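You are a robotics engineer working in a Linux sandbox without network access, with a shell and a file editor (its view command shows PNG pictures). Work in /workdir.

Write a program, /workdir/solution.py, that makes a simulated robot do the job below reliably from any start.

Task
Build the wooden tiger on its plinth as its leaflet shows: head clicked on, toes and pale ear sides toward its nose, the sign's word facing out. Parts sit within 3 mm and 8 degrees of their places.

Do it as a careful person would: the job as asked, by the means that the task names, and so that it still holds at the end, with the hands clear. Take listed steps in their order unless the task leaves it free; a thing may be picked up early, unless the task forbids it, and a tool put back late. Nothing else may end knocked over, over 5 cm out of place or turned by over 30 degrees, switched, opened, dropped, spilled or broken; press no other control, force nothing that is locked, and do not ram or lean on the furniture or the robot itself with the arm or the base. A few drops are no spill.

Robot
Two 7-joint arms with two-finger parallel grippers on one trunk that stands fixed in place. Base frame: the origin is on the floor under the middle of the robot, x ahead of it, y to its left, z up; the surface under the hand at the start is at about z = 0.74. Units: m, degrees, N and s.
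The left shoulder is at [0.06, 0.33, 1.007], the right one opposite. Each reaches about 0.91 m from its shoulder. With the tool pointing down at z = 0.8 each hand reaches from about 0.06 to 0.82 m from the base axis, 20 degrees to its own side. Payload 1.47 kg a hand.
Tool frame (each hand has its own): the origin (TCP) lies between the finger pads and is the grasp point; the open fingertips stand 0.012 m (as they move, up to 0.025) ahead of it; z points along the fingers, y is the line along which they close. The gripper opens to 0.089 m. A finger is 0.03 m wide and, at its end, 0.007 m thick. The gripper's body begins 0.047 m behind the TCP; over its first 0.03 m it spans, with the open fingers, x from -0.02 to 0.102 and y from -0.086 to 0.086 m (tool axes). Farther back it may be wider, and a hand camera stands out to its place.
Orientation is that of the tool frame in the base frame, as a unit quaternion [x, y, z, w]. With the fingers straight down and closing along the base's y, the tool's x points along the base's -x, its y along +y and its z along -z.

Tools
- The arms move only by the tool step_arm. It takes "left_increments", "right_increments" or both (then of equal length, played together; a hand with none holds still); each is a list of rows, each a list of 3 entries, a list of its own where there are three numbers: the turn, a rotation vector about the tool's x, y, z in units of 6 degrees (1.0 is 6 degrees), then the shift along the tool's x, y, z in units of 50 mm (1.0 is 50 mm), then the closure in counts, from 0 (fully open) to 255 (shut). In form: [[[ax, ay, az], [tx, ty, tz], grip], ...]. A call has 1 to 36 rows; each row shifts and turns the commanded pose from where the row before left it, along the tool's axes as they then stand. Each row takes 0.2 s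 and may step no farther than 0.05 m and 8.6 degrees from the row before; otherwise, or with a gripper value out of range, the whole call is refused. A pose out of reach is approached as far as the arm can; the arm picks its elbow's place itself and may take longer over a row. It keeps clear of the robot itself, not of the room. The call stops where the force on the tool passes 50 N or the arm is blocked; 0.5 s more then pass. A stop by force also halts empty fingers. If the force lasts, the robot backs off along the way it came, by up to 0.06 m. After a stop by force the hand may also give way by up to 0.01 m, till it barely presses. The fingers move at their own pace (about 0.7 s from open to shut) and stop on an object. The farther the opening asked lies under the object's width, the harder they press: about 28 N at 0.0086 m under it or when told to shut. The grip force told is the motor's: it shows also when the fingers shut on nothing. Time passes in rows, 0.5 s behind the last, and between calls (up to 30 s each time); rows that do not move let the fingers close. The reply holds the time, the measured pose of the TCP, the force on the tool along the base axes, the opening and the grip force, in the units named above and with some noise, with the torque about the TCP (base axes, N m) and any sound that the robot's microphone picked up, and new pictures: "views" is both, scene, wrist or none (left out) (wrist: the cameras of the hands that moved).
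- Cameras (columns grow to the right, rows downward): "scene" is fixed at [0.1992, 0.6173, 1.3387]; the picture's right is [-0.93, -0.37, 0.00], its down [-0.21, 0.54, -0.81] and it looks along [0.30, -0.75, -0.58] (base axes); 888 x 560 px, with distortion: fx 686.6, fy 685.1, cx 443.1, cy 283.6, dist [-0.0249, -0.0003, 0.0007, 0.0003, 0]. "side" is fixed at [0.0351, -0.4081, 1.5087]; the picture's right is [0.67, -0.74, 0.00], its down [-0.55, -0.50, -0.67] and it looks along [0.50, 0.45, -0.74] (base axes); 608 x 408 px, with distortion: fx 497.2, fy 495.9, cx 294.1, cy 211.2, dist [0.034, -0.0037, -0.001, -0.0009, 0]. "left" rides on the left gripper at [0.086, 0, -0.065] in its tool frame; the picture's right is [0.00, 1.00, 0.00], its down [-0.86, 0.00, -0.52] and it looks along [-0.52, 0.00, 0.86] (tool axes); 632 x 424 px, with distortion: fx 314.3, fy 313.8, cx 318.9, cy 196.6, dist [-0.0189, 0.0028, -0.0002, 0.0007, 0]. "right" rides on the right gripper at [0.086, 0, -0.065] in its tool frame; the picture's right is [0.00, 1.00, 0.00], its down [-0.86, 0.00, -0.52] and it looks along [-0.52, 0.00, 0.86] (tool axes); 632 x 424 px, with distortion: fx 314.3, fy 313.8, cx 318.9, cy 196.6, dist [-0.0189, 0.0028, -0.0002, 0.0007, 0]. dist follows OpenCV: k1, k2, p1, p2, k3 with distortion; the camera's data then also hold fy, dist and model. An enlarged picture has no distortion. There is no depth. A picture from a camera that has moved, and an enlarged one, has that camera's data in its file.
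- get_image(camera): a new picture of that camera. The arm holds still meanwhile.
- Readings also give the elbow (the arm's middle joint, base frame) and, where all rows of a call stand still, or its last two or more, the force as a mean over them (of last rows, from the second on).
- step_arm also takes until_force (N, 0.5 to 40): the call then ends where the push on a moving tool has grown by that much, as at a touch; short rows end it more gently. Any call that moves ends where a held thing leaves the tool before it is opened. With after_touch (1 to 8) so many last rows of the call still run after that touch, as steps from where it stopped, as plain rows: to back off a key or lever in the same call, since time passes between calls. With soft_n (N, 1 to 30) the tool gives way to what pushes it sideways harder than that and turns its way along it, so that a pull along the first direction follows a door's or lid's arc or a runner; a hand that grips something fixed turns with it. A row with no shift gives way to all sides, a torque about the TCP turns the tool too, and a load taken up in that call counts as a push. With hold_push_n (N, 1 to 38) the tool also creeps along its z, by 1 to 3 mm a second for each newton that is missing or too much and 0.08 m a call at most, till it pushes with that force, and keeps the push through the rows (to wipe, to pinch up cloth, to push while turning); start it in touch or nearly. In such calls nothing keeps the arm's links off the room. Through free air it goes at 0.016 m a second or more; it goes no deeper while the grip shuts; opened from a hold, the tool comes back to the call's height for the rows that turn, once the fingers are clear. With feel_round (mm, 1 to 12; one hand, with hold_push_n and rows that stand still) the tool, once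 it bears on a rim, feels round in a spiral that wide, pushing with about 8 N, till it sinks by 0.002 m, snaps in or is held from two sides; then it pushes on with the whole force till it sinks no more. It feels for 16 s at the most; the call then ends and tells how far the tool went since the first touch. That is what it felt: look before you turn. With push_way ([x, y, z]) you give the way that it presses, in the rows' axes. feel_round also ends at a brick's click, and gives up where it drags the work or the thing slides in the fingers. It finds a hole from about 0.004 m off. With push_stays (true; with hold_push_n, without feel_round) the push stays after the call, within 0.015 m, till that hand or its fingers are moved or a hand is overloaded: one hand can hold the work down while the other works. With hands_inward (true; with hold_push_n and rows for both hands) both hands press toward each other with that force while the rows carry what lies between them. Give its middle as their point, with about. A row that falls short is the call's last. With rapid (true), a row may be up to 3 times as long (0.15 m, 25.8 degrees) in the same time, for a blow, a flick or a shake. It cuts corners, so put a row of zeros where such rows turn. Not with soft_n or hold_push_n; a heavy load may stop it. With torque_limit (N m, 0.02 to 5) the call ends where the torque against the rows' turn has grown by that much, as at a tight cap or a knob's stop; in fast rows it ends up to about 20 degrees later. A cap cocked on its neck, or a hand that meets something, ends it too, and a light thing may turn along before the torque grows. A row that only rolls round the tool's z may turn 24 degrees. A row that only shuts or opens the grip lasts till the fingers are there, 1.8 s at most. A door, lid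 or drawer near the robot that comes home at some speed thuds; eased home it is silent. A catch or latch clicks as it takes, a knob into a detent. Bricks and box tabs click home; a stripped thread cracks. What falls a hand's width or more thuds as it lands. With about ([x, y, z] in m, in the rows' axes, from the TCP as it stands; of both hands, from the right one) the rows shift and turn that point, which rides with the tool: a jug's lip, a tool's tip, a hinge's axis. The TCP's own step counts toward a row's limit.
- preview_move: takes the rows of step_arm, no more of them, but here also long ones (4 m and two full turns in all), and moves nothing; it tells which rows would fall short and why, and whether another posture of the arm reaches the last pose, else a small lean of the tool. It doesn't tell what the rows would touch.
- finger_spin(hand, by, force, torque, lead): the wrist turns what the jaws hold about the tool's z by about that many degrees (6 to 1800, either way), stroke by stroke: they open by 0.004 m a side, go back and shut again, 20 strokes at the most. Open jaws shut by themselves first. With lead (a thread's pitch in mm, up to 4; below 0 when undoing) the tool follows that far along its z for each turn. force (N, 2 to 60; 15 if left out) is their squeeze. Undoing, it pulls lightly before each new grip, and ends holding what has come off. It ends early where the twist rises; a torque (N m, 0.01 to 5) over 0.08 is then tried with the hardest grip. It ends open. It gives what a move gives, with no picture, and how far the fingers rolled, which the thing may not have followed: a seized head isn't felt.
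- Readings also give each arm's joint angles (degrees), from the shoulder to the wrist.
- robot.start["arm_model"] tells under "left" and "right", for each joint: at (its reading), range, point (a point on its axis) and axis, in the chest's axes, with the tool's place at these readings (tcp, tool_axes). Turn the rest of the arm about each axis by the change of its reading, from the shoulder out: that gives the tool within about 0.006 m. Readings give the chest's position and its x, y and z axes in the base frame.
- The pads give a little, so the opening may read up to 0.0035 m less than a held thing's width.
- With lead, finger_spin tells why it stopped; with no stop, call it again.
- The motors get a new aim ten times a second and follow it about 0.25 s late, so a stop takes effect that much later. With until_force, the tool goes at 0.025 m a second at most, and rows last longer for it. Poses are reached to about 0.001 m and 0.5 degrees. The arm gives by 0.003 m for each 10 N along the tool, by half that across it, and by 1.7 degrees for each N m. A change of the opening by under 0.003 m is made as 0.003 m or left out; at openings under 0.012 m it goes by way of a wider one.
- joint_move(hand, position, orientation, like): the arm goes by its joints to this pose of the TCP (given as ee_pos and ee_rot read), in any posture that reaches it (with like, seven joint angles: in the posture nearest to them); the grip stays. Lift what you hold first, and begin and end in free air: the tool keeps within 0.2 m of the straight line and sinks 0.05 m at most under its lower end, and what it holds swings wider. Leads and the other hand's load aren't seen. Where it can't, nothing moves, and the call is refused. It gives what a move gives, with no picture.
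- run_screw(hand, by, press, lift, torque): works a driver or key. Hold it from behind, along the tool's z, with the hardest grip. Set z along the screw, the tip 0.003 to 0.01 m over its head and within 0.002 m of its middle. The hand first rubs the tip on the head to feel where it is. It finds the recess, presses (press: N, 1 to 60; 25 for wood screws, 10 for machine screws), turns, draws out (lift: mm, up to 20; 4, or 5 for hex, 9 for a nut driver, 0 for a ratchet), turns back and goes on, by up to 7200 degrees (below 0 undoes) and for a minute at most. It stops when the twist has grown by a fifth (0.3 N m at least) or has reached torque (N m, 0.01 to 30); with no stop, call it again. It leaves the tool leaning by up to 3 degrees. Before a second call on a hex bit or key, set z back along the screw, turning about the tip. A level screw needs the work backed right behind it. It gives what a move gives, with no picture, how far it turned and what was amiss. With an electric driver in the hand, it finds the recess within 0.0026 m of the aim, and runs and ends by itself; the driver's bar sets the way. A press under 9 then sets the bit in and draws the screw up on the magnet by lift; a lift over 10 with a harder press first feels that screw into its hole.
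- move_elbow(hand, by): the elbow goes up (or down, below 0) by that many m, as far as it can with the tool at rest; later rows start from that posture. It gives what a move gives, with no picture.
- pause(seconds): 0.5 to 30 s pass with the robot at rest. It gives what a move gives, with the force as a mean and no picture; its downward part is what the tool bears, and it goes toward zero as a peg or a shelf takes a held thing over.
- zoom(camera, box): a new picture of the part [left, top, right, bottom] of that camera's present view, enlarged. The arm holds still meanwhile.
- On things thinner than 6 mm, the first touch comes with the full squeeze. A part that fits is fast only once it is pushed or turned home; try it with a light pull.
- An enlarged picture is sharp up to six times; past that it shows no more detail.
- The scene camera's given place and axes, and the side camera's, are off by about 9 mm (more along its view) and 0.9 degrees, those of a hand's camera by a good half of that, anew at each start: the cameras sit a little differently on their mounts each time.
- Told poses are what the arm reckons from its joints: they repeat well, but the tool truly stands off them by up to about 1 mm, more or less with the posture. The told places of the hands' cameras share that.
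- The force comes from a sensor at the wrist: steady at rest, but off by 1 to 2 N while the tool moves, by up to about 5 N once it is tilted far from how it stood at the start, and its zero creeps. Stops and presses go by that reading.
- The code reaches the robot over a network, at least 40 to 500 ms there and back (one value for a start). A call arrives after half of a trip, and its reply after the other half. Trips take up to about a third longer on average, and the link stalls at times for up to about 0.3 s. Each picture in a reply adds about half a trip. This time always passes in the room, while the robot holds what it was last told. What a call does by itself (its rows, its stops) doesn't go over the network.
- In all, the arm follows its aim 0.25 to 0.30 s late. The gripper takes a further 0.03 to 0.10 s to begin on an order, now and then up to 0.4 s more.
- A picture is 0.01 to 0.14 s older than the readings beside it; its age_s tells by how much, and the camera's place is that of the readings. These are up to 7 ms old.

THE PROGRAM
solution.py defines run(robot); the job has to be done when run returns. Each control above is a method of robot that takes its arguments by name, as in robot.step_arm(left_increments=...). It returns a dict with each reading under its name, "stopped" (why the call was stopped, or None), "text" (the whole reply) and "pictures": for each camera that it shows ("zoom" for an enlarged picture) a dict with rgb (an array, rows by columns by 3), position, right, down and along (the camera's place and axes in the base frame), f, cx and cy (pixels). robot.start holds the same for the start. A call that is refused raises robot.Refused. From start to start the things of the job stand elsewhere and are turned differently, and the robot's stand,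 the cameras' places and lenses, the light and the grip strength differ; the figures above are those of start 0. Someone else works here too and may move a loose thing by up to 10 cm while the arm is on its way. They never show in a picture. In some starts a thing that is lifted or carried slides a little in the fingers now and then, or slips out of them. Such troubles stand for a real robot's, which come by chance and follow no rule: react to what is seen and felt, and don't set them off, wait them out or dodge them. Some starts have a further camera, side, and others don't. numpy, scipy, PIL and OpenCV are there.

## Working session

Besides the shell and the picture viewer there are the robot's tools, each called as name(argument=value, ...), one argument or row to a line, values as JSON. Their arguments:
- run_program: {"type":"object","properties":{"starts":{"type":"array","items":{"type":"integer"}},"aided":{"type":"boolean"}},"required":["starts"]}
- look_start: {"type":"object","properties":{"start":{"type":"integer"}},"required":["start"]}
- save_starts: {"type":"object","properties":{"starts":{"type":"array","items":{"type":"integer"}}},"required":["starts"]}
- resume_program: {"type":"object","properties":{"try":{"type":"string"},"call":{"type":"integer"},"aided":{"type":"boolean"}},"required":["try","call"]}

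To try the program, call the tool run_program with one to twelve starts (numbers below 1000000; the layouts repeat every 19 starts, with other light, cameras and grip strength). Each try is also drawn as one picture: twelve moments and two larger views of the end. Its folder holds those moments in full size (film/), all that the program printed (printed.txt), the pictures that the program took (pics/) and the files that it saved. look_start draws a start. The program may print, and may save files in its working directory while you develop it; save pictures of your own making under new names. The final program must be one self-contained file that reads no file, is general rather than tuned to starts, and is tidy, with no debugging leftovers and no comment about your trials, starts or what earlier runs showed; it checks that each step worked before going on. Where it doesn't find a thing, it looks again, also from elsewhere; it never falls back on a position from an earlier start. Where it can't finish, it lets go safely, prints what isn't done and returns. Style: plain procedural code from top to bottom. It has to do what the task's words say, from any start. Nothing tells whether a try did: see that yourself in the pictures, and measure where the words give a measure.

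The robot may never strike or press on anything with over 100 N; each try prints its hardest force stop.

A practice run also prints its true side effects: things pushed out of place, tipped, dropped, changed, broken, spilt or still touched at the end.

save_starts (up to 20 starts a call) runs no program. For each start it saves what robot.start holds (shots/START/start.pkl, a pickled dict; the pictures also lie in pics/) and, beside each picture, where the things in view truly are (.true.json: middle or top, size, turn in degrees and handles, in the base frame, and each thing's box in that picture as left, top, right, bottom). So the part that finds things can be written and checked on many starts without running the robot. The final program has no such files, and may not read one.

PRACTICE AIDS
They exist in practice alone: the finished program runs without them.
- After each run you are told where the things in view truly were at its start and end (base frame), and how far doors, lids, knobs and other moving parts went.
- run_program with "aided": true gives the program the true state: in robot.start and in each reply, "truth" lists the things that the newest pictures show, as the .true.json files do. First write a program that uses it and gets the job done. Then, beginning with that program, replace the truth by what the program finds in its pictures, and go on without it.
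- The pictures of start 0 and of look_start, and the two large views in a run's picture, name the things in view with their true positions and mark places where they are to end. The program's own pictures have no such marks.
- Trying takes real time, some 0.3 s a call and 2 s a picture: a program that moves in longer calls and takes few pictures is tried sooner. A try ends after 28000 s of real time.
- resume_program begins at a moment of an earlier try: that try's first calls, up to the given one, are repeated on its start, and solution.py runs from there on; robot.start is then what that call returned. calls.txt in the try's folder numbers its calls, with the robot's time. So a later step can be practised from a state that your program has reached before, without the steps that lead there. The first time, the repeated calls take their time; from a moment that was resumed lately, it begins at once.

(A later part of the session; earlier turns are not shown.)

```bash
cd /workdir && cat dev/p4_arm.py dev/p5_look.py
```

```text
# ---------------------------------------------------------------- the arms

def call(name, **arguments):
    reply = getattr(state["robot"], name)(**arguments)
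    state["readings"].update(reply)
    return reply


def reading(hand, name):
    return np.array(state["readings"][f"{hand}_{name}"], float)


def other(hand):
    return HANDS[1 - HANDS.index(hand)]


def outward(hand):
    return 1 if hand == "left" else -1


def told_tool(hand):
    return pose(reading(hand, "ee_pos"), Rotation.from_quat(reading(hand, "ee_rot")).as_matrix())


def tool(hand):
    """The tool's pose, in step with the place last told for its camera."""
    return told_tool(hand) @ state["offset"][hand]


def chain(hand, angles):
    """The joints' axes and points, and the tool's pose, at these joint angles."""
    model, T = state["arm"][hand], state["chest"]
    axes, points = [], []
    for axis, point, angle in zip(model["axis"], model["point"], angles - model["at"]):
        axes.append(T[:3, :3] @ axis)
        points.append(T[:3, :3] @ point + T[:3, 3])
        R = about(axis, angle)
        T = T @ pose(point - R @ point, R)
    return np.array(axes), np.array(points), T @ pose(model["tcp"], model["tool_axes"].T)


def solve_arm(hand, goal, angles, swivel):
    """Joint angles near the given ones that reach a pose well inside their ranges, or None."""
    low, high = state["arm"][hand]["range"].T
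    low, high = low + (12, 12, 12, 30, 12, 12, 8), high - (12, 12, 12, 8, 12, 12, 8)
    for count in range(40):
        axes, points, T = chain(hand, angles)
        error = np.r_[goal[:3, 3] - T[:3, 3], 0.3 * turn_vector(goal[:3, :3] @ T[:3, :3].T)]
        if np.linalg.norm(error) < 0.0005 and count > 8:
            return angles if low[6] < angles[6] < high[6] else None
        slopes = np.r_[np.cross(axes, T[:3, 3] - points).T, 0.3 * axes.T]
        back = slopes.T @ np.linalg.inv(slopes @ slopes.T + 2e-4 * np.eye(6))
        ease = np.clip(angles, low + 8, high - 8) - angles
        ease[2], ease[6] = 0.5 * (swivel - angles[2]), 0
        step = np.degrees(back @ error) + (count < 14) * (np.eye(7) - back @ slopes) @ ease
        angles = angles + step * min(1, 25 / max(np.abs(step).max(), 1e-9))
        angles = np.r_[np.clip(angles, low, high)[:6], wrap(angles[6])]
    return None


def posture(hand, goal, near=None):
    """Elbow-up joint angles for a tool pose, or None. With near, they continue from those angles."""
    if near is not None:
        angles = solve_arm(hand, goal, near, near[2])
        return angles if angles is not None and np.abs(angles - near).max() < 70 else None
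    wrist = apply(goal, (0, 0, -0.2)) - apply(state["chest"], state["arm"][hand]["point"][0])
    if np.linalg.norm(wrist) > 0.76:
        return None
    side, azimuth = -outward(hand), heading(wrist)
    upright = turn(np.cross(goal[:3, 2], -Z)) @ goal[:3, :3]
    seed = np.array([side * azimuth, 0, 0, 115, 0, 65, wrap(side * (azimuth - heading(upright[:, 0])))])
    for swivel in (0, 35, -35):
        angles = solve_arm(hand, goal, seed, swivel)
        if angles is not None:
            return angles
    return None


def arm_balls(hand, angles):
    """Centres of the balls that cover the wrist, the forearm and the elbow."""
    _, points, T = chain(hand, angles)
    knuckle, wrist, elbow = apply(T, (0, 0, -0.235)), points[4], points[3]
    return np.r_[np.linspace(knuckle, wrist, 3), np.linspace(wrist, elbow, 8)[1:]]


def clearance(solids, T, points, within=0.04):
    """Least distance from a shape at pose T to the table and to some points, up to within."""
    own = corners(solids)
    least = min(within, apply(T, own)[:, 2].min() - state["table"])
    local = apply(inverse(T), points)
    local = local[((local > own.min(0) - within) & (local < own.max(0) + within)).all(1)]
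    for body in solids:
        low, high = body["points"].min(0) - within, body["points"].max(0) + within
        near = local[((local > low) & (local < high)).all(1)]
        if len(near):
            least = min(least, distance_to([body], near).min())
    return least


def arm_clearance(hand, angles, points):
    balls = arm_balls(hand, angles)
    least = balls[:, 2].min() - state["table"]
    points = points[points[:, 2] > balls[:, 2].min() - 0.11]
    if len(points):
        least = min(least, cKDTree(balls).query(points)[0].min())
    return least - 0.065


def hand_shape(hand):
    """The hand as it is now, with what it holds, in the tool frame."""
    solids, load = PALM + finger_shape(state["opening"][hand]), state["load"][hand]
    if load:
        solids = solids + [solid(apply(load["held"], box(*bounds(load["part"]["kind"]).T)) * 1000, None)]
    return solids


def arm_points(hand, angles):
    """Points that cover one arm and its hand, for the other arm to keep clear of."""
    shell = 0.06 * np.array([unit(v) for v in grid(*[(-1, -0.4, 0.4, 1)] * 3)])
    own = apply(chain(hand, angles)[2], skin(hand_shape(hand), 0.008))
    return np.r_[own, (arm_balls(hand, angles)[:, None] + shell).reshape(-1, 3)]


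def obstacles(without=None):
    """Points on all that stands on the table, but for one part."""
    parts = [apply(part["pose"], SKINS[part["kind"]]) for part in state["parts"]
             if part is not without and part["pose"] is not None]
    return np.concatenate([state["clutter"]] + parts)


def thinned(points, step=0.008):
    return points[np.unique((points / step).round().astype(int), axis=0, return_index=True)[1]]


def swing_clearance(hand, first, last, points):
    """Least clearance along a move by the joints."""
    solids, least = hand_shape(hand), np.inf
    for angles in np.linspace(first, last, int(np.abs(last - first).max() / 3) + 3):
        least = min(least, clearance(solids, chain(hand, angles)[2], points), arm_clearance(hand, angles, points))
    return least


def check_load(hand, reply):
    """Notice that a hand has lost what it held."""
    load = state["load"][hand]
    if load and ("left the tool" in (reply["stopped"] or "") or reading(hand, "finger_gap") < load["width"] / 2):
        state["load"][hand] = None
        state["opening"][hand] = 0.0
        raise Mishap(f"the {load['part']['kind']} slipped out of the fingers")


def move(hand, name, /, touch=False, **arguments):
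    """Make a move that may only be stopped if it is meant to touch something."""
    try:
        reply = call(name, **arguments)
    except state["robot"].Refused as why:
        raise Mishap(f"a move was refused: {why}") from why
    check_load(hand, reply)
    if reply["stopped"] and not touch:
        raise Mishap(f"the {hand} arm was stopped: {reply['stopped']}")
    return reply


def slide(hand, goal, step=0.04, **options):
    """Move the tool straight to a pose, in rows of at most step."""
    start = tool(hand)
    shift, spin = goal[:3, 3] - start[:3, 3], turn_vector(start[:3, :3].T @ goal[:3, :3])
    count = int(np.clip(np.ceil(max(np.linalg.norm(shift) / step, np.degrees(np.linalg.norm(spin)) / 7)), 1, 36))
    rows = [[(np.degrees(spin) / count / 6).tolist(),
             (shift @ start[:3, :3] @ turn(spin * k / count) / count / 0.05).tolist(),
             state["counts"][hand]] for k in range(count)]
    return move(hand, "step_arm", **{f"{hand}_increments": rows}, **options)


def still_rows(hand, count=1):
    return {f"{hand}_increments": [[[0, 0, 0], [0, 0, 0], state["counts"][hand]]] * count}


def set_fingers(hand, opening):
    """Drive the fingers to an opening, and tell the gap that they reach."""
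    state["counts"][hand] = int(np.interp(opening, (0, 0.022, 0.044, 0.0669, OPEN), (255, 192, 128, 64, 0)))
    call("step_arm", **still_rows(hand))
    state["opening"][hand] = float(np.clip(reading(hand, "finger_gap"), 0, OPEN))
    return state["opening"][hand]


def find_way(hand, goal):
    """The lowest clear way to a pose: (clearance, where to rise to, where to swing to, its joint angles)."""
    now, start, end = reading(hand, "joint angles"), tool(hand), posture(hand, goal)
    if end is None:
        raise Mishap(f"the {hand} arm cannot reach where it has to go")
    points = np.r_[thinned(obstacles()), arm_points(other(hand), reading(other(hand), "joint angles"))]
    best = (-np.inf,)
    for height in min(start[2, 3], goal[2, 3]) + np.arange(0, 0.4, 0.03):
        up, over = raised(start, height), raised(goal, height)
        first = posture(hand, up, now) if height > start[2, 3] else now
        last = posture(hand, over, end)
        if first is not None and last is not None:
            room = swing_clearance(hand, first, last, points)
            if room > best[0] + 0.002:
                best = (room, up, over, last)
            if room > 0.02:
                break
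    return best


def swing(hand, goal, angles):
    """Go to a pose by the joints, in as many pieces as it takes to keep each near a straight line."""
    path = np.linspace(reading(hand, "joint angles"), angles, 25)
    poses = [chain(hand, values)[2] for values in path[:-1]] + [goal @ inverse(state["offset"][hand])]
    places = np.array([T[:3, 3] for T in poses])
    first = 0
    while first < len(path) - 1:
        last = len(path) - 1
        while True:
            piece = places[first:last + 1]
            astray = np.linalg.norm(piece - np.linspace(piece[0], piece[-1], len(piece)), axis=1).max()
            if astray < 0.12 and piece[:, 2].min() > piece[[0, -1], 2].min() - 0.03:
                break
            last = (first + last + 1) // 2
        move(hand, "joint_move", hand=hand, position=places[last].tolist(), like=path[last].tolist(),
             orientation=Rotation.from_matrix(poses[last][:3, :3]).as_quat().tolist())
        first = last


def travel(hand, goal):
    """Bring the tool to a pose, rising over what stands in the way."""
    if apart(tool(hand), goal)[0] < 0.002 and apart(tool(hand), goal)[1] < 2:
        return
    room, *way = find_way(hand, goal)
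    if room < 0.004:
        raise Mishap(f"the {hand} arm has no clear way")
    up, over, angles = way
    if up[2, 3] > tool(hand)[2, 3] + 0.001:
        slide(hand, up)
    swing(hand, over, angles)
    if over[2, 3] > goal[2, 3] + 0.001:
        slide(hand, goal, 0.02)


def park(hand):
    travel(hand, pose((0.25, 0.5 * outward(hand), 1.15), downward(45 * outward(hand))))


# ---------------------------------------------------------------- looking

def make_view(hand, picture):
    """A picture without distortion, with the pose of the tool that took it."""
    rgb, f, (cx, cy) = picture["rgb"], picture["f"], (picture["cx"], picture["cy"])
    if "dist" in picture:
        lens, square = (np.array([[f, 0, cx], [0, fy, cy], [0, 0, 1]]) for fy in (picture["fy"], f))
        maps = cv2.initUndistortRectifyMap(lens, np.array(picture["dist"]), None, square, rgb.shape[1::-1], cv2.CV_32FC1)
        rgb = cv2.remap(rgb, *maps, cv2.INTER_LINEAR, borderMode=cv2.BORDER_REPLICATE)
    axes = Rotation.from_matrix(np.transpose([picture["right"], picture["down"], picture["along"]])).as_matrix()
    return {"hand": hand, "tool": pose(picture["position"], axes) @ inverse(CAMERA), "opening": state["opening"][hand],
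            "f": f, "centre": np.array([cx, cy]), "size": np.array(rgb.shape[1::-1]),
            "smooth": cv2.GaussianBlur(rgb.astype(np.float32), (0, 0), 0.8)}


def planned_view(hand, T):
    """The whole view that a hand's camera would have with the tool at T."""
    return dict(state["lens"][hand], tool=T, opening=state["opening"][hand])


def snap(hand, points=None):
    """A new picture from a hand's camera, enlarged round some points if they are given."""
    if points is None:
        picture = call("get_image", camera=hand)["pictures"][hand]
    else:
        whole = planned_view(hand, tool(hand))
        pixels = np.clip(project(whole, points)[0], 0, whole["size"])
        low, high = pixels.min(0), pixels.max(0)
        size = np.clip((high - low) * 1.15 + 24, (105, 70), whole["size"])
        corner = np.clip((low + high - size) / 2, 0, whole["size"] - size)
        picture = call("zoom", camera=hand, box=np.r_[corner, corner + size].astype(int).tolist())["pictures"]["zoom"]
    view = make_view(hand, picture)
    state["offset"][hand] = inverse(told_tool(hand)) @ view["tool"]
    return view


def fingers_in(view):
    return [(body, view["tool"]) for body in finger_shape(view["opening"])]


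def hand_in(view):
    """The (solid, pose) pairs of the fingers in a picture, and of what they hold."""
    load = state["load"][view["hand"]]
    held = [(body, view["tool"] @ load["held"]) for body in SHAPES[load["part"]["kind"]]] if load else []
    return fingers_in(view) + held


def covering(view, placed, grow=0):
    """Mask of the pixels that (solid, pose) pairs cover."""
    mask = np.zeros(view["size"][::-1], np.uint8)
    for body, T in placed:
        pixels, depth = project(view, apply(T, body["points"]))
        if (depth > 0.005).any():
            outline = np.clip(pixels[depth > 0.005], -9999, 9999).round().astype(np.int32)
            cv2.fillConvexPoly(mask, cv2.convexHull(outline), 1)
    return cv2.dilate(mask, np.ones((2 * grow + 1, 2 * grow + 1), np.uint8)) > 0


def outline_of(kind, T):
    return apply(T, corners(SHAPES[kind]))


def neighbours(kind, T, without=None):
    """The (solid, pose) pairs of the known parts that are near enough to hide a part or to show behind it."""
    near, own = [], cKDTree(apply(T, SKINS[kind][::20]))
    for part in state["parts"]:
        place = part["pose"]
        if place is None and kind == "plinth" and part["step"] is not None:
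            place = T @ part["seat"]
        if place is not None and part is not without:
            if own.query(apply(place, SKINS[part["kind"]][::20]))[0].min() < 0.07:
                near += [(body, place) for body in SHAPES[part["kind"]]]
    return near


def shown(view, kind, T, others=()):
    """The share of a part that lies in a picture, clear of the hand and of other (solid, pose) pairs."""
    pixels, depth = project(view, apply(T, SKINS[kind][::len(SKINS[kind]) // 100]))
    seen = in_picture(view, pixels, 3) & (depth > 0.02)
    seen[seen] = first_hits(view, pixels[seen], hand_in(view) + list(others))[1] > depth[seen] - 0.001
    return seen.mean()


def view_merit(hand, G, kind, T, others):
    """How well a part would show, from near and from aslant, with the tool at G."""
    view = planned_view(hand, G)
    sight = camera_of(view)[:3, 3] - middle_of(kind, T)
    face = {"ear": 0, "sign": 1}.get(kind)
    if np.linalg.norm(sight) > 0.4 or not 18 < lean(unit(sight)) < 58:
        return 0.0
    if face is not None and abs(unit(sight) @ T[:3, face]) < 0.35:
        return 0.0
    line = middle_of(kind, T) + np.linspace(0.2, 1, 20)[:, None] * sight
    blocked = len(state["clutter"]) and cKDTree(line).query(state["clutter"])[0].min() < 0.012
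    return shown(view, kind, T, others) * (0.5 if blocked else 1)


def look_at(kind, T, without=None):
    """An enlarged picture of a part's place, for which a hand moves if it has to."""
    others, points = neighbours(kind, T, without), thinned(obstacles())
    spots = [(view_merit(hand, tool(hand), kind, T, others) + 0.05, hand, tool(hand)) for hand in HANDS]
    for hand, yaw, (pitch, distance) in itertools.product(HANDS, range(0, 360, 30), ((0, 0.29), (0, 0.37), (-15, 0.35))):
        camera = pose(axes=downward(yaw, pitch)) @ CAMERA
        G = pose(middle_of(kind, T) - apply(camera, about(X, 6) @ Z * distance), downward(yaw, pitch))
        way, angle = apart(tool(hand), G)
        spots.append((view_merit(hand, G, kind, T, others) - 0.1 * way - 0.0002 * angle, hand, G))
    for _, hand, G in sorted(spots, key=lambda spot: -spot[0]):
        if apart(tool(hand), G)[0] > 0.002:
            angles = posture(hand, G)
            if angles is None or swing_clearance(hand, angles, angles, points) < 0.025 or G[1, 3] * outward(hand) < -0.2:
                continue
            park(other(hand))
            travel(hand, G)
        return snap(hand, outline_of(kind, T))


def refit(kind, T, views, reach, without=None, sink=0.001, tilt=1.5, others=()):
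    """Fit a resting part to pictures, from a pose near the right one. Gives the pose and the last picture's support."""
    others = neighbours(kind, T, without) + list(others)
    sightings = [(view, np.eye(4), hand_in(view) + others) for view in views]
    tilt = tilt if abs(T[2, 2]) > 0.95 else 3 * tilt
    T = fit(SHAPES[kind], sightings, T, prior((2 * reach, 2 * reach, sink), (tilt, tilt, 25)), reach)
    return T, *support(views[-1], SHAPES[kind], T, sightings[-1][2])


def calibrate(views, parts, reach):
    """Adjust the cameras' mounts, the table's height and the parts' places till all pictures agree.

    The open fingers show in each picture and fix where the cameras sit on the hands.
    Each picture's own pose may give by as much as the arm's reckoning is off.
    """
    sigma = np.r_[[0.005, 0.005, 0.01, 0.015, 0.015, 0.015] * 2, 0.002,
                  ([0.0007] * 3 + [0.0026] * 3) * len(views), [0.02, 0.02, 0.2] * len(parts)]
    blocks = np.cumsum([12, 1, 6 * len(views)])
    moved, pads = np.zeros(len(sigma)), pad_shape(OPEN)
    pairs = [(i, k) for i, view in enumerate(views) for k, part in enumerate(parts)
             if shown(view, part["kind"], part["pose"]) > 0.6]
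    for window in reaches(reach):
        rows = []
        for i, k in pairs + [(i, None) for i in range(len(views))]:
            view, camera = views[i], camera_of(views[i])
            if k is None:
                places, ways, offset, weight = edge_offsets(view, pads, view["tool"], fingers_in(view)[2:], window / 2)
            else:
                kind, T = parts[k]["kind"], parts[k]["pose"]
                hidden = hand_in(view) + neighbours(kind, T, parts[k])
                places, ways, offset, weight = edge_offsets(view, SHAPES[kind], T, hidden, window, 400)
            slope = np.zeros((len(places), len(sigma)))
            mounts, table, own, placing = np.split(slope, blocks, 1)
            way, first = ways @ camera[:3, :3], 6 * HANDS.index(view["hand"])
            mounts[:, first:first + 6] = -np.c_[way, np.cross(apply(inverse(camera), places), way)]
            if k is not None:
                table[:, 0] = ways[:, 2]
                own[:, 6 * i:6 * i + 6] = -np.c_[ways, np.cross(places - view["tool"][:3, 3], ways)]
                placing[:, 3 * k:3 * k + 3] = np.c_[ways[:, :2], np.cross(places - T[:3, 3], ways)[:, 2]]
            rows.append((slope, offset, weight * (0.5 if k is None else 0.1)))
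        step = solve(*map(np.concatenate, zip(*rows)), max(window / 2, 0.0005), np.diag(sigma ** -2), -moved)
        moved += step
        mounts, table, own, placing = np.split(step, blocks)
        state["table"] += table[0]
        for hand, twist in zip(HANDS, mounts.reshape(2, 6)):
            state["camera"][hand] = state["camera"][hand] @ pose(twist[:3], turn(twist[3:]))
        for view, twist in zip(views, own.reshape(-1, 6)):
            view["tool"] = nudged(view["tool"], twist, view["tool"][:3, 3])
        for part, (x, y, yaw) in zip(parts, placing.reshape(-1, 3)):
            part["pose"] = nudged(part["pose"], np.array([x, y, table[0], 0, 0, yaw]), part["pose"][:3, 3])
```

```bash
cd /workdir && cat dev/p6_find.py dev/p7_plan.py
```

```text
# ---------------------------------------------------------------- finding the parts

MAIN_COLOUR = {"plinth": "green", "stand": "wood", "sign": "wood", "ruff": "white", "ear": "black"}
# Where the stand holds things upright.
STAND_PLACES = [("sign", (0, -0.028, 0.004)), ("ear", (-0.055, 0.0253, 0.006)), ("ear", (-0.005, 0.0253, 0.006)),
                ("tail", (0.045, 0.0253, 0.004))]
SEARCH_ORDER = (("plinth",), ("stand",), ("body",), ("head",), ("front leg", "hind leg"), ("tail",), ("ruff",),
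                ("ear",), ("sign",))
# Where the left hand looks over the table from: position, yaw and pitch. The right one mirrors it.
SURVEY = (((0.36, 0.10, 1.07), -165, 12), ((0.54, 0.12, 1.09), -15, 10),
          ((0.53, 0.34, 1.09), 50, 10), ((0.35, 0.34, 1.07), 130, 10))
GOOD_FIT = 0.6
CELL = 0.004
AREA = np.array([(0.10, -0.50), (0.86, 0.60)])


def ground(view, pixels):
    """Where the rays through pixels meet the table's plane."""
    origin, directions = camera_of(view)[:3, 3], rays(view, pixels)
    return origin + directions * ((state["table"] - origin[2]) / np.minimum(directions[:, 2:], -1e-6))


def colour_masks(view):
    """The pixels of each colour, judged against the table's, and those that the fingers leave free."""
    if "masks" not in view:
        free = ~covering(view, hand_in(view), 4)
        pixels = grid(*[range(0, size, 6) for size in view["size"]]).astype(int)
        colours = view["smooth"][pixels[:, 1], pixels[:, 0]] + 4
        weights = free[pixels[:, 1], pixels[:, 0]] * (colours.max(1) < 1.4 * colours.min(1))
        weights = weights * np.exp(-((ground(view, pixels)[:, :2] - (0.45, 0)) ** 2 / (0.02, 0.12)).sum(1)) + 1e-9
        plain = np.array([np.quantile(channel, 0.5, weights=weights, method="inverted_cdf") for channel in colours.T])
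        red, green, blue = np.moveaxis(np.log((view["smooth"] + 4) / plain), 2, 0)
        warmth, light = red - green, (red + green + blue) / 3
        masks = {"orange": warmth > 0.3, "green": warmth < -0.14, "wood": (warmth > 0.09) & (warmth < 0.3) & (light > -0.5),
                 "white": (np.abs(warmth) < 0.09) & (light > 0.25), "black": light < -0.6}
        masks["orange"] = ndimage.binary_closing(masks["orange"], iterations=3)
        bare = (np.abs(warmth) < 0.07) & (np.abs(green - blue) < 0.14) & (light > -0.55) & (light < 0.22)
        view["masks"] = dict(masks, free=free, coloured=ndimage.binary_dilation(np.maximum(red, green) - blue > 0.22, iterations=5),
                             bare=ndimage.binary_erosion(bare | ~free, iterations=4, border_value=1))
    return view["masks"]


def pixels_of(view, points):
    """Rows and columns of points in a picture, and which of them it shows."""
    pixels, depth = project(view, points)
    seen = in_picture(view, pixels) & (depth > 0.02)
    columns, rows = np.where(seen[:, None], pixels, 0).round().astype(int).T
    return rows, columns, seen & colour_masks(view)["free"][rows, columns]


def colour_volumes(views):
    """For each colour and each cell over the table, how well all pictures agree on that colour."""
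    axes = [np.arange(low, high, CELL) for low, high in AREA.T] + [state["table"] + np.arange(CELL / 2, 0.076, CELL)]
    points = grid(*axes)
    colours = ("orange", "green", "wood", "white", "black")
    votes, count = np.zeros((len(colours), len(points)), np.uint8), np.zeros(len(points), np.uint8)
    for view in views:
        rows, columns, seen = pixels_of(view, points)
        count += seen
        for vote, colour in zip(votes, colours):
            vote += seen & colour_masks(view)[colour][rows, columns]
    return {colour: ((vote / np.maximum(count, 2).astype(np.float32)) ** 2).reshape([len(axis) for axis in axes])
            for vote, colour in zip(votes, colours)}


def cells_of(points):
    return np.floor((points - np.r_[AREA[0] - CELL / 2, state["table"]]) / CELL).astype(int)


@functools.cache
def rest_poses(kind, usual):
    """The ways in which a part can lie firmly on a table: the one that it comes in, or all of them."""
    core = lattice(SHAPES[kind], 0.003)
    middle = core[distance_to(SHAPES[kind], core) < 0].mean(0)
    points, rests = corners(SHAPES[kind]) - middle, []
    tipped = ring(np.sin(0.33), [0, 0, -np.cos(0.33)])
    for *down, offset in sorted(ConvexHull(points).equations.tolist(), key=lambda plane: -plane[3]):
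        if all(T[2, :3] @ down > -0.9 for T in rests):
            R = Rotation.align_vectors([-Z], [down])[0].as_matrix()
            if (points @ R.T @ tipped.T).max(0).min() > -offset:
                rests.append(pose(-offset * Z - R @ middle, R))
    if usual:
        return [T for T in rests if (abs(T[2, 1]) > 0.9 if kind == "tail" else T[2, 2] > 0.99)]
    return [T for T in rests if kind not in ("plinth", "stand", "ruff") or T[2, 2] > 0.99]


@functools.cache
def probes(kind):
    """Points in a part's main colour, points close round it, and points that fill it."""
    solids = [body for body in SHAPES[kind] if not body["mark"]]
    points, rng = lattice(solids, 0.003, 0.012), np.random.default_rng(0)
    inside = distance_to([body for body in solids if body["colour"] == MAIN_COLOUR.get(kind, "orange")], points) < -0.0005
    distance = distance_to(solids, points)
    return rng.choice(points[inside], 100), rng.choice(points[np.abs(distance - 0.008) < 0.003], 160), points[distance < 0.005]


def matches(kind, volume, rest):
    """(score, pose) pairs at which a part fills its colour's cells, with few of them close round it."""
    inside, around, _ = probes(kind)
    layer = cells_of(apply(rest, inside).mean(0) + state["table"] * Z)[2]
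    spots, found = np.argwhere(volume[:, :, layer] > 0.3), []
    for yaw in range(0, 360, 10):
        T = pose(np.r_[AREA[0], state["table"]], about(Z, yaw)) @ rest
        cells = cells_of(apply(T, np.r_[inside, around]))
        weights = np.repeat([1 / len(inside), -1 / len(around)], [len(inside), len(around)]) * (cells[:, 2] >= 0)
        x, y = (np.clip(spots[:, k, None] + cells[:, k], 0, volume.shape[k] - 1) for k in (0, 1))
        scores = volume[x, y, np.clip(cells[:, 2], 0, volume.shape[2] - 1)] @ weights
        while len(scores) and scores.max() > 0.25:
            best = spots[scores.argmax()]
            found.append((scores.max(), shifted(T, np.r_[best * CELL, 0])))
            scores = scores * (np.linalg.norm(spots - best, axis=1) * CELL > 0.03)
    return found


def likely_places(kinds, volumes, usual):
    """Places where one of these parts may be, the best first, each a list of (score, kind, pose)."""
    found = []
    for kind in kinds:
        volume = volumes[MAIN_COLOUR.get(kind, "orange")].copy()
        for part in state["parts"]:
            if part["pose"] is not None:
                cells = cells_of(apply(part["pose"], probes(part["kind"])[2]))
                volume[tuple(np.clip(cells, 0, np.array(volume.shape) - 1).T)] = 0
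        found += [(score, kind, T) for rest in rest_poses(kind, usual) for score, T in matches(kind, volume, rest)]
    places = []
    for score, kind, T in sorted(found, key=lambda item: -item[0]):
        near = [place for place in places if np.linalg.norm(middle_of(kind, T) - middle_of(*place[0][1:])) < 0.03]
        if not near:
            places.append([(score, kind, T)])
        elif score > 0.6 * near[0][0][0] and all(kind != known or apart(T, U)[1] > 15 for _, known, U in near[0]):
            near[0].append((score, kind, T))
    return places


def map_clutter(views):
    """Points on what stands about besides the known parts: coloured things, and leaflets that lean away."""
    axes = [np.arange(0.1, 1.0, 0.01), np.arange(-0.65, 0.65, 0.01), state["table"] + np.arange(0, 0.28, 0.01)]
    points, shape = grid(*axes), [len(axis) for axis in axes]
    known = [(body, part["pose"]) for part in state["parts"] if part["pose"] is not None for body in SHAPES[part["kind"]]]
    clear, coloured, count = np.zeros((3, *shape), int)
    for view in views:
        rows, columns, seen = (values.reshape(shape) for values in pixels_of(view, points))
        masks, explained = colour_masks(view), covering(view, known, 9)
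        clear += seen & (masks["bare"] | explained)[rows, columns]
        coloured += seen & (masks["coloured"] & ~explained)[rows, columns]
        count += seen
    patches = ndimage.label(ndimage.binary_opening((clear >= np.maximum(0.7 * count, 2))[:, :, 0], iterations=2))[0]
    table = patches == np.bincount(patches[patches > 0], minlength=1).argmax()
    state["bare"] = points.reshape(*shape, 3)[:, :, 0][ndimage.binary_erosion(ndimage.binary_fill_holes(table), iterations=6)]
    hidden = np.maximum.accumulate(table, 0) & (clear[:, :, 0] == 0)
    leaflets = ndimage.binary_dilation(ndimage.binary_opening(hidden, np.ones((8, 14))), iterations=4, mask=hidden)
    leaflets = ndimage.binary_closing(leaflets, np.ones((1, 15)))
    taken = (coloured >= np.maximum(0.8 * count, 2)) & (clear == 0) & ~ndimage.binary_dilation(leaflets, iterations=2)[:, :, None]
    taken = ndimage.binary_propagation(taken & (np.arange(shape[2]) == 0), np.ones((3, 3, 3)), taken)
    for k in range(shape[2]):
        taken[k // 2:, :, k] |= leaflets[:shape[0] - k // 2]
    state["clutter"] = points[(taken & ~ndimage.binary_erosion(taken)).ravel()]


def survey(variant):
    """Whole pictures of the table from both free hands. Each variant looks from other places."""
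    views = []
    for hand in HANDS:
        if not state["load"][hand]:
            park(other(hand))
            set_fingers(hand, OPEN)
            side, wider = outward(hand), variant % 3
            for (x, y, z), yaw, pitch in SURVEY:
                G = pose((x, y * side * (1 + 0.12 * wider) + 0.04, z + 0.02 * wider), downward((yaw + 30 * wider) * side, pitch))
                if posture(hand, G) is not None:
                    travel(hand, G)
                    views.append(snap(hand))
    return views


def part_called(kind):
    return next(part for part in state["parts"] if part["kind"] == kind)


def missing(kinds=tuple(SHAPES)):
    held = [load["part"] for load in state["load"].values() if load]
    return [part for part in state["parts"] if part["kind"] in kinds and part["pose"] is None
            and part["step"] is None and not any(part is load for load in held)]


def set_pose(part, T):
    """Note where a part is. What is built on the plinth moves with it."""
    if part["kind"] == "plinth":
        for built in state["parts"]:
            if built["step"] is not None:
                built["pose"] = None if T is None else T @ built["seat"]
    elif part["step"] is not None and T is not None:
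        part["seat"] = inverse(part_called("plinth")["pose"]) @ T
    part["pose"] = T


def overlap(kind, T, part):
    """Whether a part at this pose would fill much the same space as a known one."""
    points = apply(inverse(part["pose"]) @ T, SKINS[kind][::10])
    return (distance_to(SHAPES[part["kind"]], points) < 0.001).mean() > (0.55 if part["kind"] == "stand" else 0.25)


def best_fit(guesses, view):
    """The kind, pose and support of the (kind, pose) guess that a picture bears out best."""
    for reach, kept in ((0.005, 6), (0.003, 2), (0.0015, 1)):
        fits = [(kind, *refit(kind, T, [view], reach)) for kind, T in guesses]
        fits.sort(key=lambda found: (0.45 - found[2]) * found[3])
        guesses = [found[:2] for found in fits[:kept]]
    return fits[0][:3]


def identify(guesses):
    """Look closely at one place, and note the part that one of the (kind, pose) guesses finds there."""
    known = [part for part in state["parts"] if part["pose"] is not None]
    guesses = [(kind, T) for kind, T in guesses if missing([kind]) and not any(overlap(kind, T, part) for part in known)]
    view = look_at(*guesses[0]) if guesses else None
    if view is not None:
        kind, T, share = best_fit(guesses[:80], view)
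        if share > GOOD_FIT:
            set_pose(missing([kind])[0], T)


def find_parts(views, usual):
    """Find the missing parts in a survey's pictures: in the pose that they come in, or in any."""
    map_clutter(views)
    volumes = colour_volumes(views)
    for kinds in SEARCH_ORDER:
        stand = part_called("stand")["pose"]
        for kind, place in STAND_PLACES:
            if kind in kinds and stand is not None:
                identify([(kind, stand @ pose(place, about(Z, yaw))) for yaw in range(0, 360, 90 if kind == "tail" else 180)])
        if missing(kinds):
            for place in likely_places(kinds, volumes, usual)[:len(missing(kinds)) + 2]:
                identify([(kind, T) for _, kind, T in place])
    map_clutter(views)


def set_up_cameras(views):
    """Learn from the plinth how the cameras sit on the hands. Tells whether it was in sight."""
    places = likely_places(["plinth"], colour_volumes(views), True)
    if not places:
        return False
    merits = []
    for _, _, T in places[0]:
        good = sorted(views, key=lambda view: -shown(view, "plinth", T) / project(view, T[:3, 3])[1])[:3]
        merits.append(np.mean([refit("plinth", T, [view], 0.015, sink=0.005)[1] for view in good]))
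    if max(merits) < GOOD_FIT:
        return False
    plinth = part_called("plinth")
    plinth["pose"] = places[0][np.argmax(merits)][2]
    calibrate(views, [plinth], 0.02)
    return True


# ---------------------------------------------------------------- choosing grasps

# Where the pads may pinch a part: the middle (mm), the lines along which they may close,
# the width there (mm) and a cost for being second choice.
ROUND = [about(Z, angle) @ X for angle in range(0, 180, 15)]
PINCHES = {
    "front leg": [((6, 0, 52), ROUND, 21.6, 0), ((6, 0, 22), ROUND, 19.4, 2), ((0, 0, 8), [Y], 24, 1.5)],
    "hind leg": [((6, 0, 49), ROUND, 28, 0), ((0, 0, 8), [Y], 24, 1.5), ((0, 0, 8), [X], 36, 1.5)],
    "body": [((x, 0, z), [Y], 56, abs(x) / 25 + (z < 30)) for x in (-24, -12, 0, 12, 24) for z in (15, 35)]
            + [((x, y, 26), [Z], 52, abs(x) / 25) for x in (0, 24, 40) for y in (-10, 10)],
    "ruff": [((0, 0, 7.4), ROUND, 48.8, 0)] + [(14 * about(Z, angle) @ X + (0, 0, 7.4), [Z], 14.8, 1) for angle in range(0, 360, 30)],
    "head": [((0, 0, z), [Y], 56, cost) for z, cost in ((29, 0), (36, 0.5), (12, 1))]
            + [((6, y, 23), [Z], 46, 0.5) for y in (-12, 12)] + [((0, y, 33), [X], 50, 1.5) for y in (-12, 0, 12)],
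    "ear": [((0, 0, 27), [X], 7.8, 0), ((0, 0, 22.6), [Y], 22.6, 1), ((0, 0, 5), [Y], 10, 1), ((0, 0, 17), [Z], 33.9, 1.5)],
    "tail": [((0, 0, 15), [X], 15.9, 0), ((2.2, 0, 34.5), [about(Y, 13) @ X], 15.6, 1), ((17, 0, 69), [Y], 12, 0),
             ((20, 0, 81), [X], 12, 1.5), ((0, 0, 15), [Y], 15.9, 1)],
    "sign": [((0, 0, 27), [X], 70, 0), ((0, 0, 17), [X], 70, 1)] + [((x, 0, 24), [Y], 6, 0.5) for x in (-20, 0, 20)]
            + [((x, 0, 17), [Z], 34, 0.5) for x in (-20, 0, 20)],
}
STAND_OFF = 0.075  # how far from a grasp the hand stops to look


@functools.cache
def grasps(kind):
    """The ways to pinch a part, each with the tool's pose in the part's frame, the width, the opening and a cost."""
    found, downs = [], np.array([-T[2, :3] for T in rest_poses(kind, False)])
    for centre, lines, width, cost in PINCHES[kind]:
        for line, flip, angle in itertools.product(lines, (1, -1), range(0, 360, 15)):
            along = about(line, angle) @ unit(np.cross(line, X if line[2] > 0.9 else Z))
            axes = np.c_[np.cross(flip * line, along), flip * line, along]
            down = downs[(downs @ along).argmax()]
            if down @ along > 0.97:
                axes = turn(np.cross(along, down)) @ axes
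            for depth, side, spread in itertools.product((13, 8, 4.5), (0, -8, 8), (14, 7)):
                origin = np.array(centre) / 1000 + axes @ (side / 1000, 0, depth / 1000 - fingertip(width / 1000))
                found.append({"tool": pose(origin, axes), "width": width / 1000, "opening": min((width + spread) / 1000, OPEN),
                              "cost": cost + (13 - depth) / 22 + abs(side) / 16 + (14 - spread) / 7})
    return found


def fits(kind, grasp):
    """Whether the hand closes on a part only where it is meant to."""
    if "fits" not in grasp:
        points = apply(inverse(grasp["tool"]), SKINS[kind])
        grasp["fits"] = (distance_to(finger_shape(grasp["width"]), points).min() > -0.0006
                         and distance_to(PALM, points).min() > 0.006)
    return grasp["fits"]


def slant(grasp, T):
    return lean(-T[:3, :3] @ grasp["tool"][:3, 2])


def crowding(kind, grasp, T, way, points):
    """Cost of how near the hand comes to things at a grasp and on its way out; infinite if it is too near."""
    if not fits(kind, grasp):
        return np.inf
    G, own = T @ grasp["tool"], apply(T, SKINS[kind])
    fingers, palm = clearance(finger_shape(grasp["width"]), G, points, 0.01), 0.03
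    if fingers < 0.0012:
        return np.inf
    points = np.r_[points, own]
    for back in (0, 0.012, 0.035, STAND_OFF):
        fingers = min(fingers, clearance(finger_shape(grasp["opening"]), shifted(G, way * back), points, 0.01))
        palm = min(palm, clearance(PALM, shifted(G, way * back), points, 0.03))
        if fingers < 0.0012 or palm < 0.004:
            return np.inf
    return 3 * max(0, 1 - fingers / 0.005) ** 2 + 4 * (1 - palm / 0.03) ** 2


def strain(hand, G, way, points):
    """Cost of the arm's posture at a tool pose and backed off from it; infinite if it is out of reach."""
    angles = posture(hand, G)
    if angles is None or posture(hand, shifted(G, way * (STAND_OFF + 0.03)), angles) is None:
        return np.inf
    room = arm_clearance(hand, angles, points)
    cramped = max(0, angles[3] - 155) / 20 + max(0, 70 - angles[3]) / 30 + max(0, abs(angles[6]) - 150) / 20
    return np.inf if room < 0.005 else max(0, 1 - room / 0.04) + cramped + abs(angles[2]) / 60


def cheapest(options, further, count=1):
    """The best of some (cost, option) pairs once a further cost, which is slow to work out, is added."""
    best = []
    for cost, option in sorted(options, key=lambda pair: pair[0]):
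        if len(best) == count and cost >= best[-1][0]:
            break
        cost += further(option)
        if cost < np.inf:
            best = sorted(best + [(cost, option)], key=lambda pair: pair[0])[:count]
    return best


def station(kind, T, without):
    """A function that gives the cost of a hand's grasp on a part that rests at T."""
    points, T = obstacles(without), shifted(T, max(0, state["table"] - outline_of(kind, T)[:, 2].min()) * Z)
    near = points[np.linalg.norm(points - middle_of(kind, T), axis=1) < 0.3]
    far, known = thinned(points, 0.02), {}

    def cost(hand, grasp):
        if id(grasp) not in known:
            known[id(grasp)] = crowding(kind, grasp, T, Z, near)
        return known[id(grasp)] + (known[id(grasp)] < np.inf and strain(hand, T @ grasp["tool"], Z, far))
    return cost


def upright_grasps(kind, T, hands):
    """(cost, (hand, grasp)) pairs for the grasps that come from above on a part at T."""
    return [(grasp["cost"] + (angle / 25) ** 1.5 + 0.1 * (T[1, 3] * outward(hand) < 0), (hand, grasp))
            for grasp in grasps(kind) if (angle := slant(grasp, T)) < 48 for hand in hands]


def passing_cost(kind, given, taken):
    """Cost of two hands holding a part at once, of the one coming and of the other going."""
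    aloft, cost = pose(Z), 0.0
    for moving, staying in ((taken, given), (given, taken)):
        if "skin" not in staying:
            staying["skin"] = apply(aloft @ staying["tool"], skin(finger_shape(staying["width"]) + PALM, 0.004))
        cost += crowding(kind, moving, aloft, -moving["tool"][:3, 2], staying["skin"])
        if cost == np.inf:
            break
    return cost


def meeting(kind, giver, given, taken):
    """The best (cost, pose) at which a part can pass from one hand to the other, or None."""
    first, second = given["tool"][:3], taken["tool"][:3]
    across = unit(first[:, 2] - second[:, 2])
    along = first[:, 2] + second[:, 2] - 0.1 * (first[:, 0] + second[:, 0])
    along = unit(along - across * (along @ across) + 1e-6 * np.cross(across, first[:, 1] + first[:, 0]))
    level = np.c_[-Z, -outward(giver) * Y, np.cross(Z, outward(giver) * Y)] @ np.c_[along, across, np.cross(along, across)].T
    points, options = thinned(obstacles(), 0.012), []
    for x, y, z, yaw, tilt in grid((0.36, 0.46), (-0.12, 0, 0.12), (0.1, 0.17, 0.27), (-25, 0, 25), (-70, -35, 0, 30)):
        R = about(Z, yaw) @ about(Y, tilt) @ level
        T = pose((x, y, state["table"] + z) - R @ bounds(kind).mean(0), R)
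        options.append((abs(y) * 2 + z * 3 + abs(yaw) / 80 + abs(tilt) / 100, T))

    def further(T):
        cost, balls = 0.0, []
        for hand, grasp in ((giver, given), (other(giver), taken)):
            G = T @ grasp["tool"]
            solids = PALM + finger_shape(grasp["opening"])
            if min(clearance(solids, shifted(G, -back * G[:3, 2]), points) for back in (0, STAND_OFF)) < 0.035:
                return np.inf
            cost += strain(hand, G, -G[:3, 2], points)
            if cost == np.inf:
                return cost
            balls.append(arm_balls(hand, posture(hand, G)))
        return cost if cKDTree(balls[0]).query(balls[1])[0].min() > 0.16 else np.inf
    return next(iter(cheapest(options, further)), None)


def plan_passing(kind, givers, goal):
    """The best way to bring a part to its goal by way of the other hand, from (cost, (hand, grasp)) pairs.

    Gives the cost, the giving hand, its grasp, the other hand's grasp and the pose where they meet, or None.
    """
    at_goal, options = station(kind, goal, None), []
    for hand in {hand for _, (hand, _) in givers}:
        takers = cheapest(upright_grasps(kind, goal, [other(hand)]), lambda option: at_goal(*option), 40)
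        options += [(cost + more, (hand, given, taken)) for cost, (giver, given) in givers for more, (_, taken) in takers
                    if giver == hand and given["tool"][:3, 2] @ taken["tool"][:3, 2] < 0.4]
    plans = []
    for cost, (hand, given, taken) in cheapest(options, lambda option: passing_cost(kind, *option[1:]), 4):
        place = meeting(kind, hand, given, taken)
        if place:
            plans.append((cost + place[0], hand, given, taken, place[1]))
    return min(plans, key=lambda plan: plan[0], default=None)


def plan_transfer(part, goal):
    """The cost, the hand and the grasp with which a part is best taken to its goal, and whether it changes hands."""
    kind, T = part["kind"], part["pose"]
    at_rest, at_goal = station(kind, T, part), station(kind, goal, part)
    options = upright_grasps(kind, T, HANDS)
    direct = [(cost + (slant(option[1], goal) / 25) ** 1.5, option) for cost, option in options
              if slant(option[1], T) < 40 and slant(option[1], goal) < 48]

    def further(option):
        cost = at_goal(*option)
        return cost + (cost < np.inf and at_rest(*option))
    plans = [(cost, *option, False) for cost, option in cheapest(direct, further)]
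    if not plans or plans[0][0] > 9:
        givers = [pair for hand in HANDS for pair in cheapest(upright_grasps(kind, T, [hand]), lambda option: at_rest(*option), 40)]
        passing = plan_passing(kind, givers, goal)
        if passing:
            plans.append((passing[0] + 4, *passing[1:3], True))
    return min(plans, key=lambda plan: plan[0], default=None)
```

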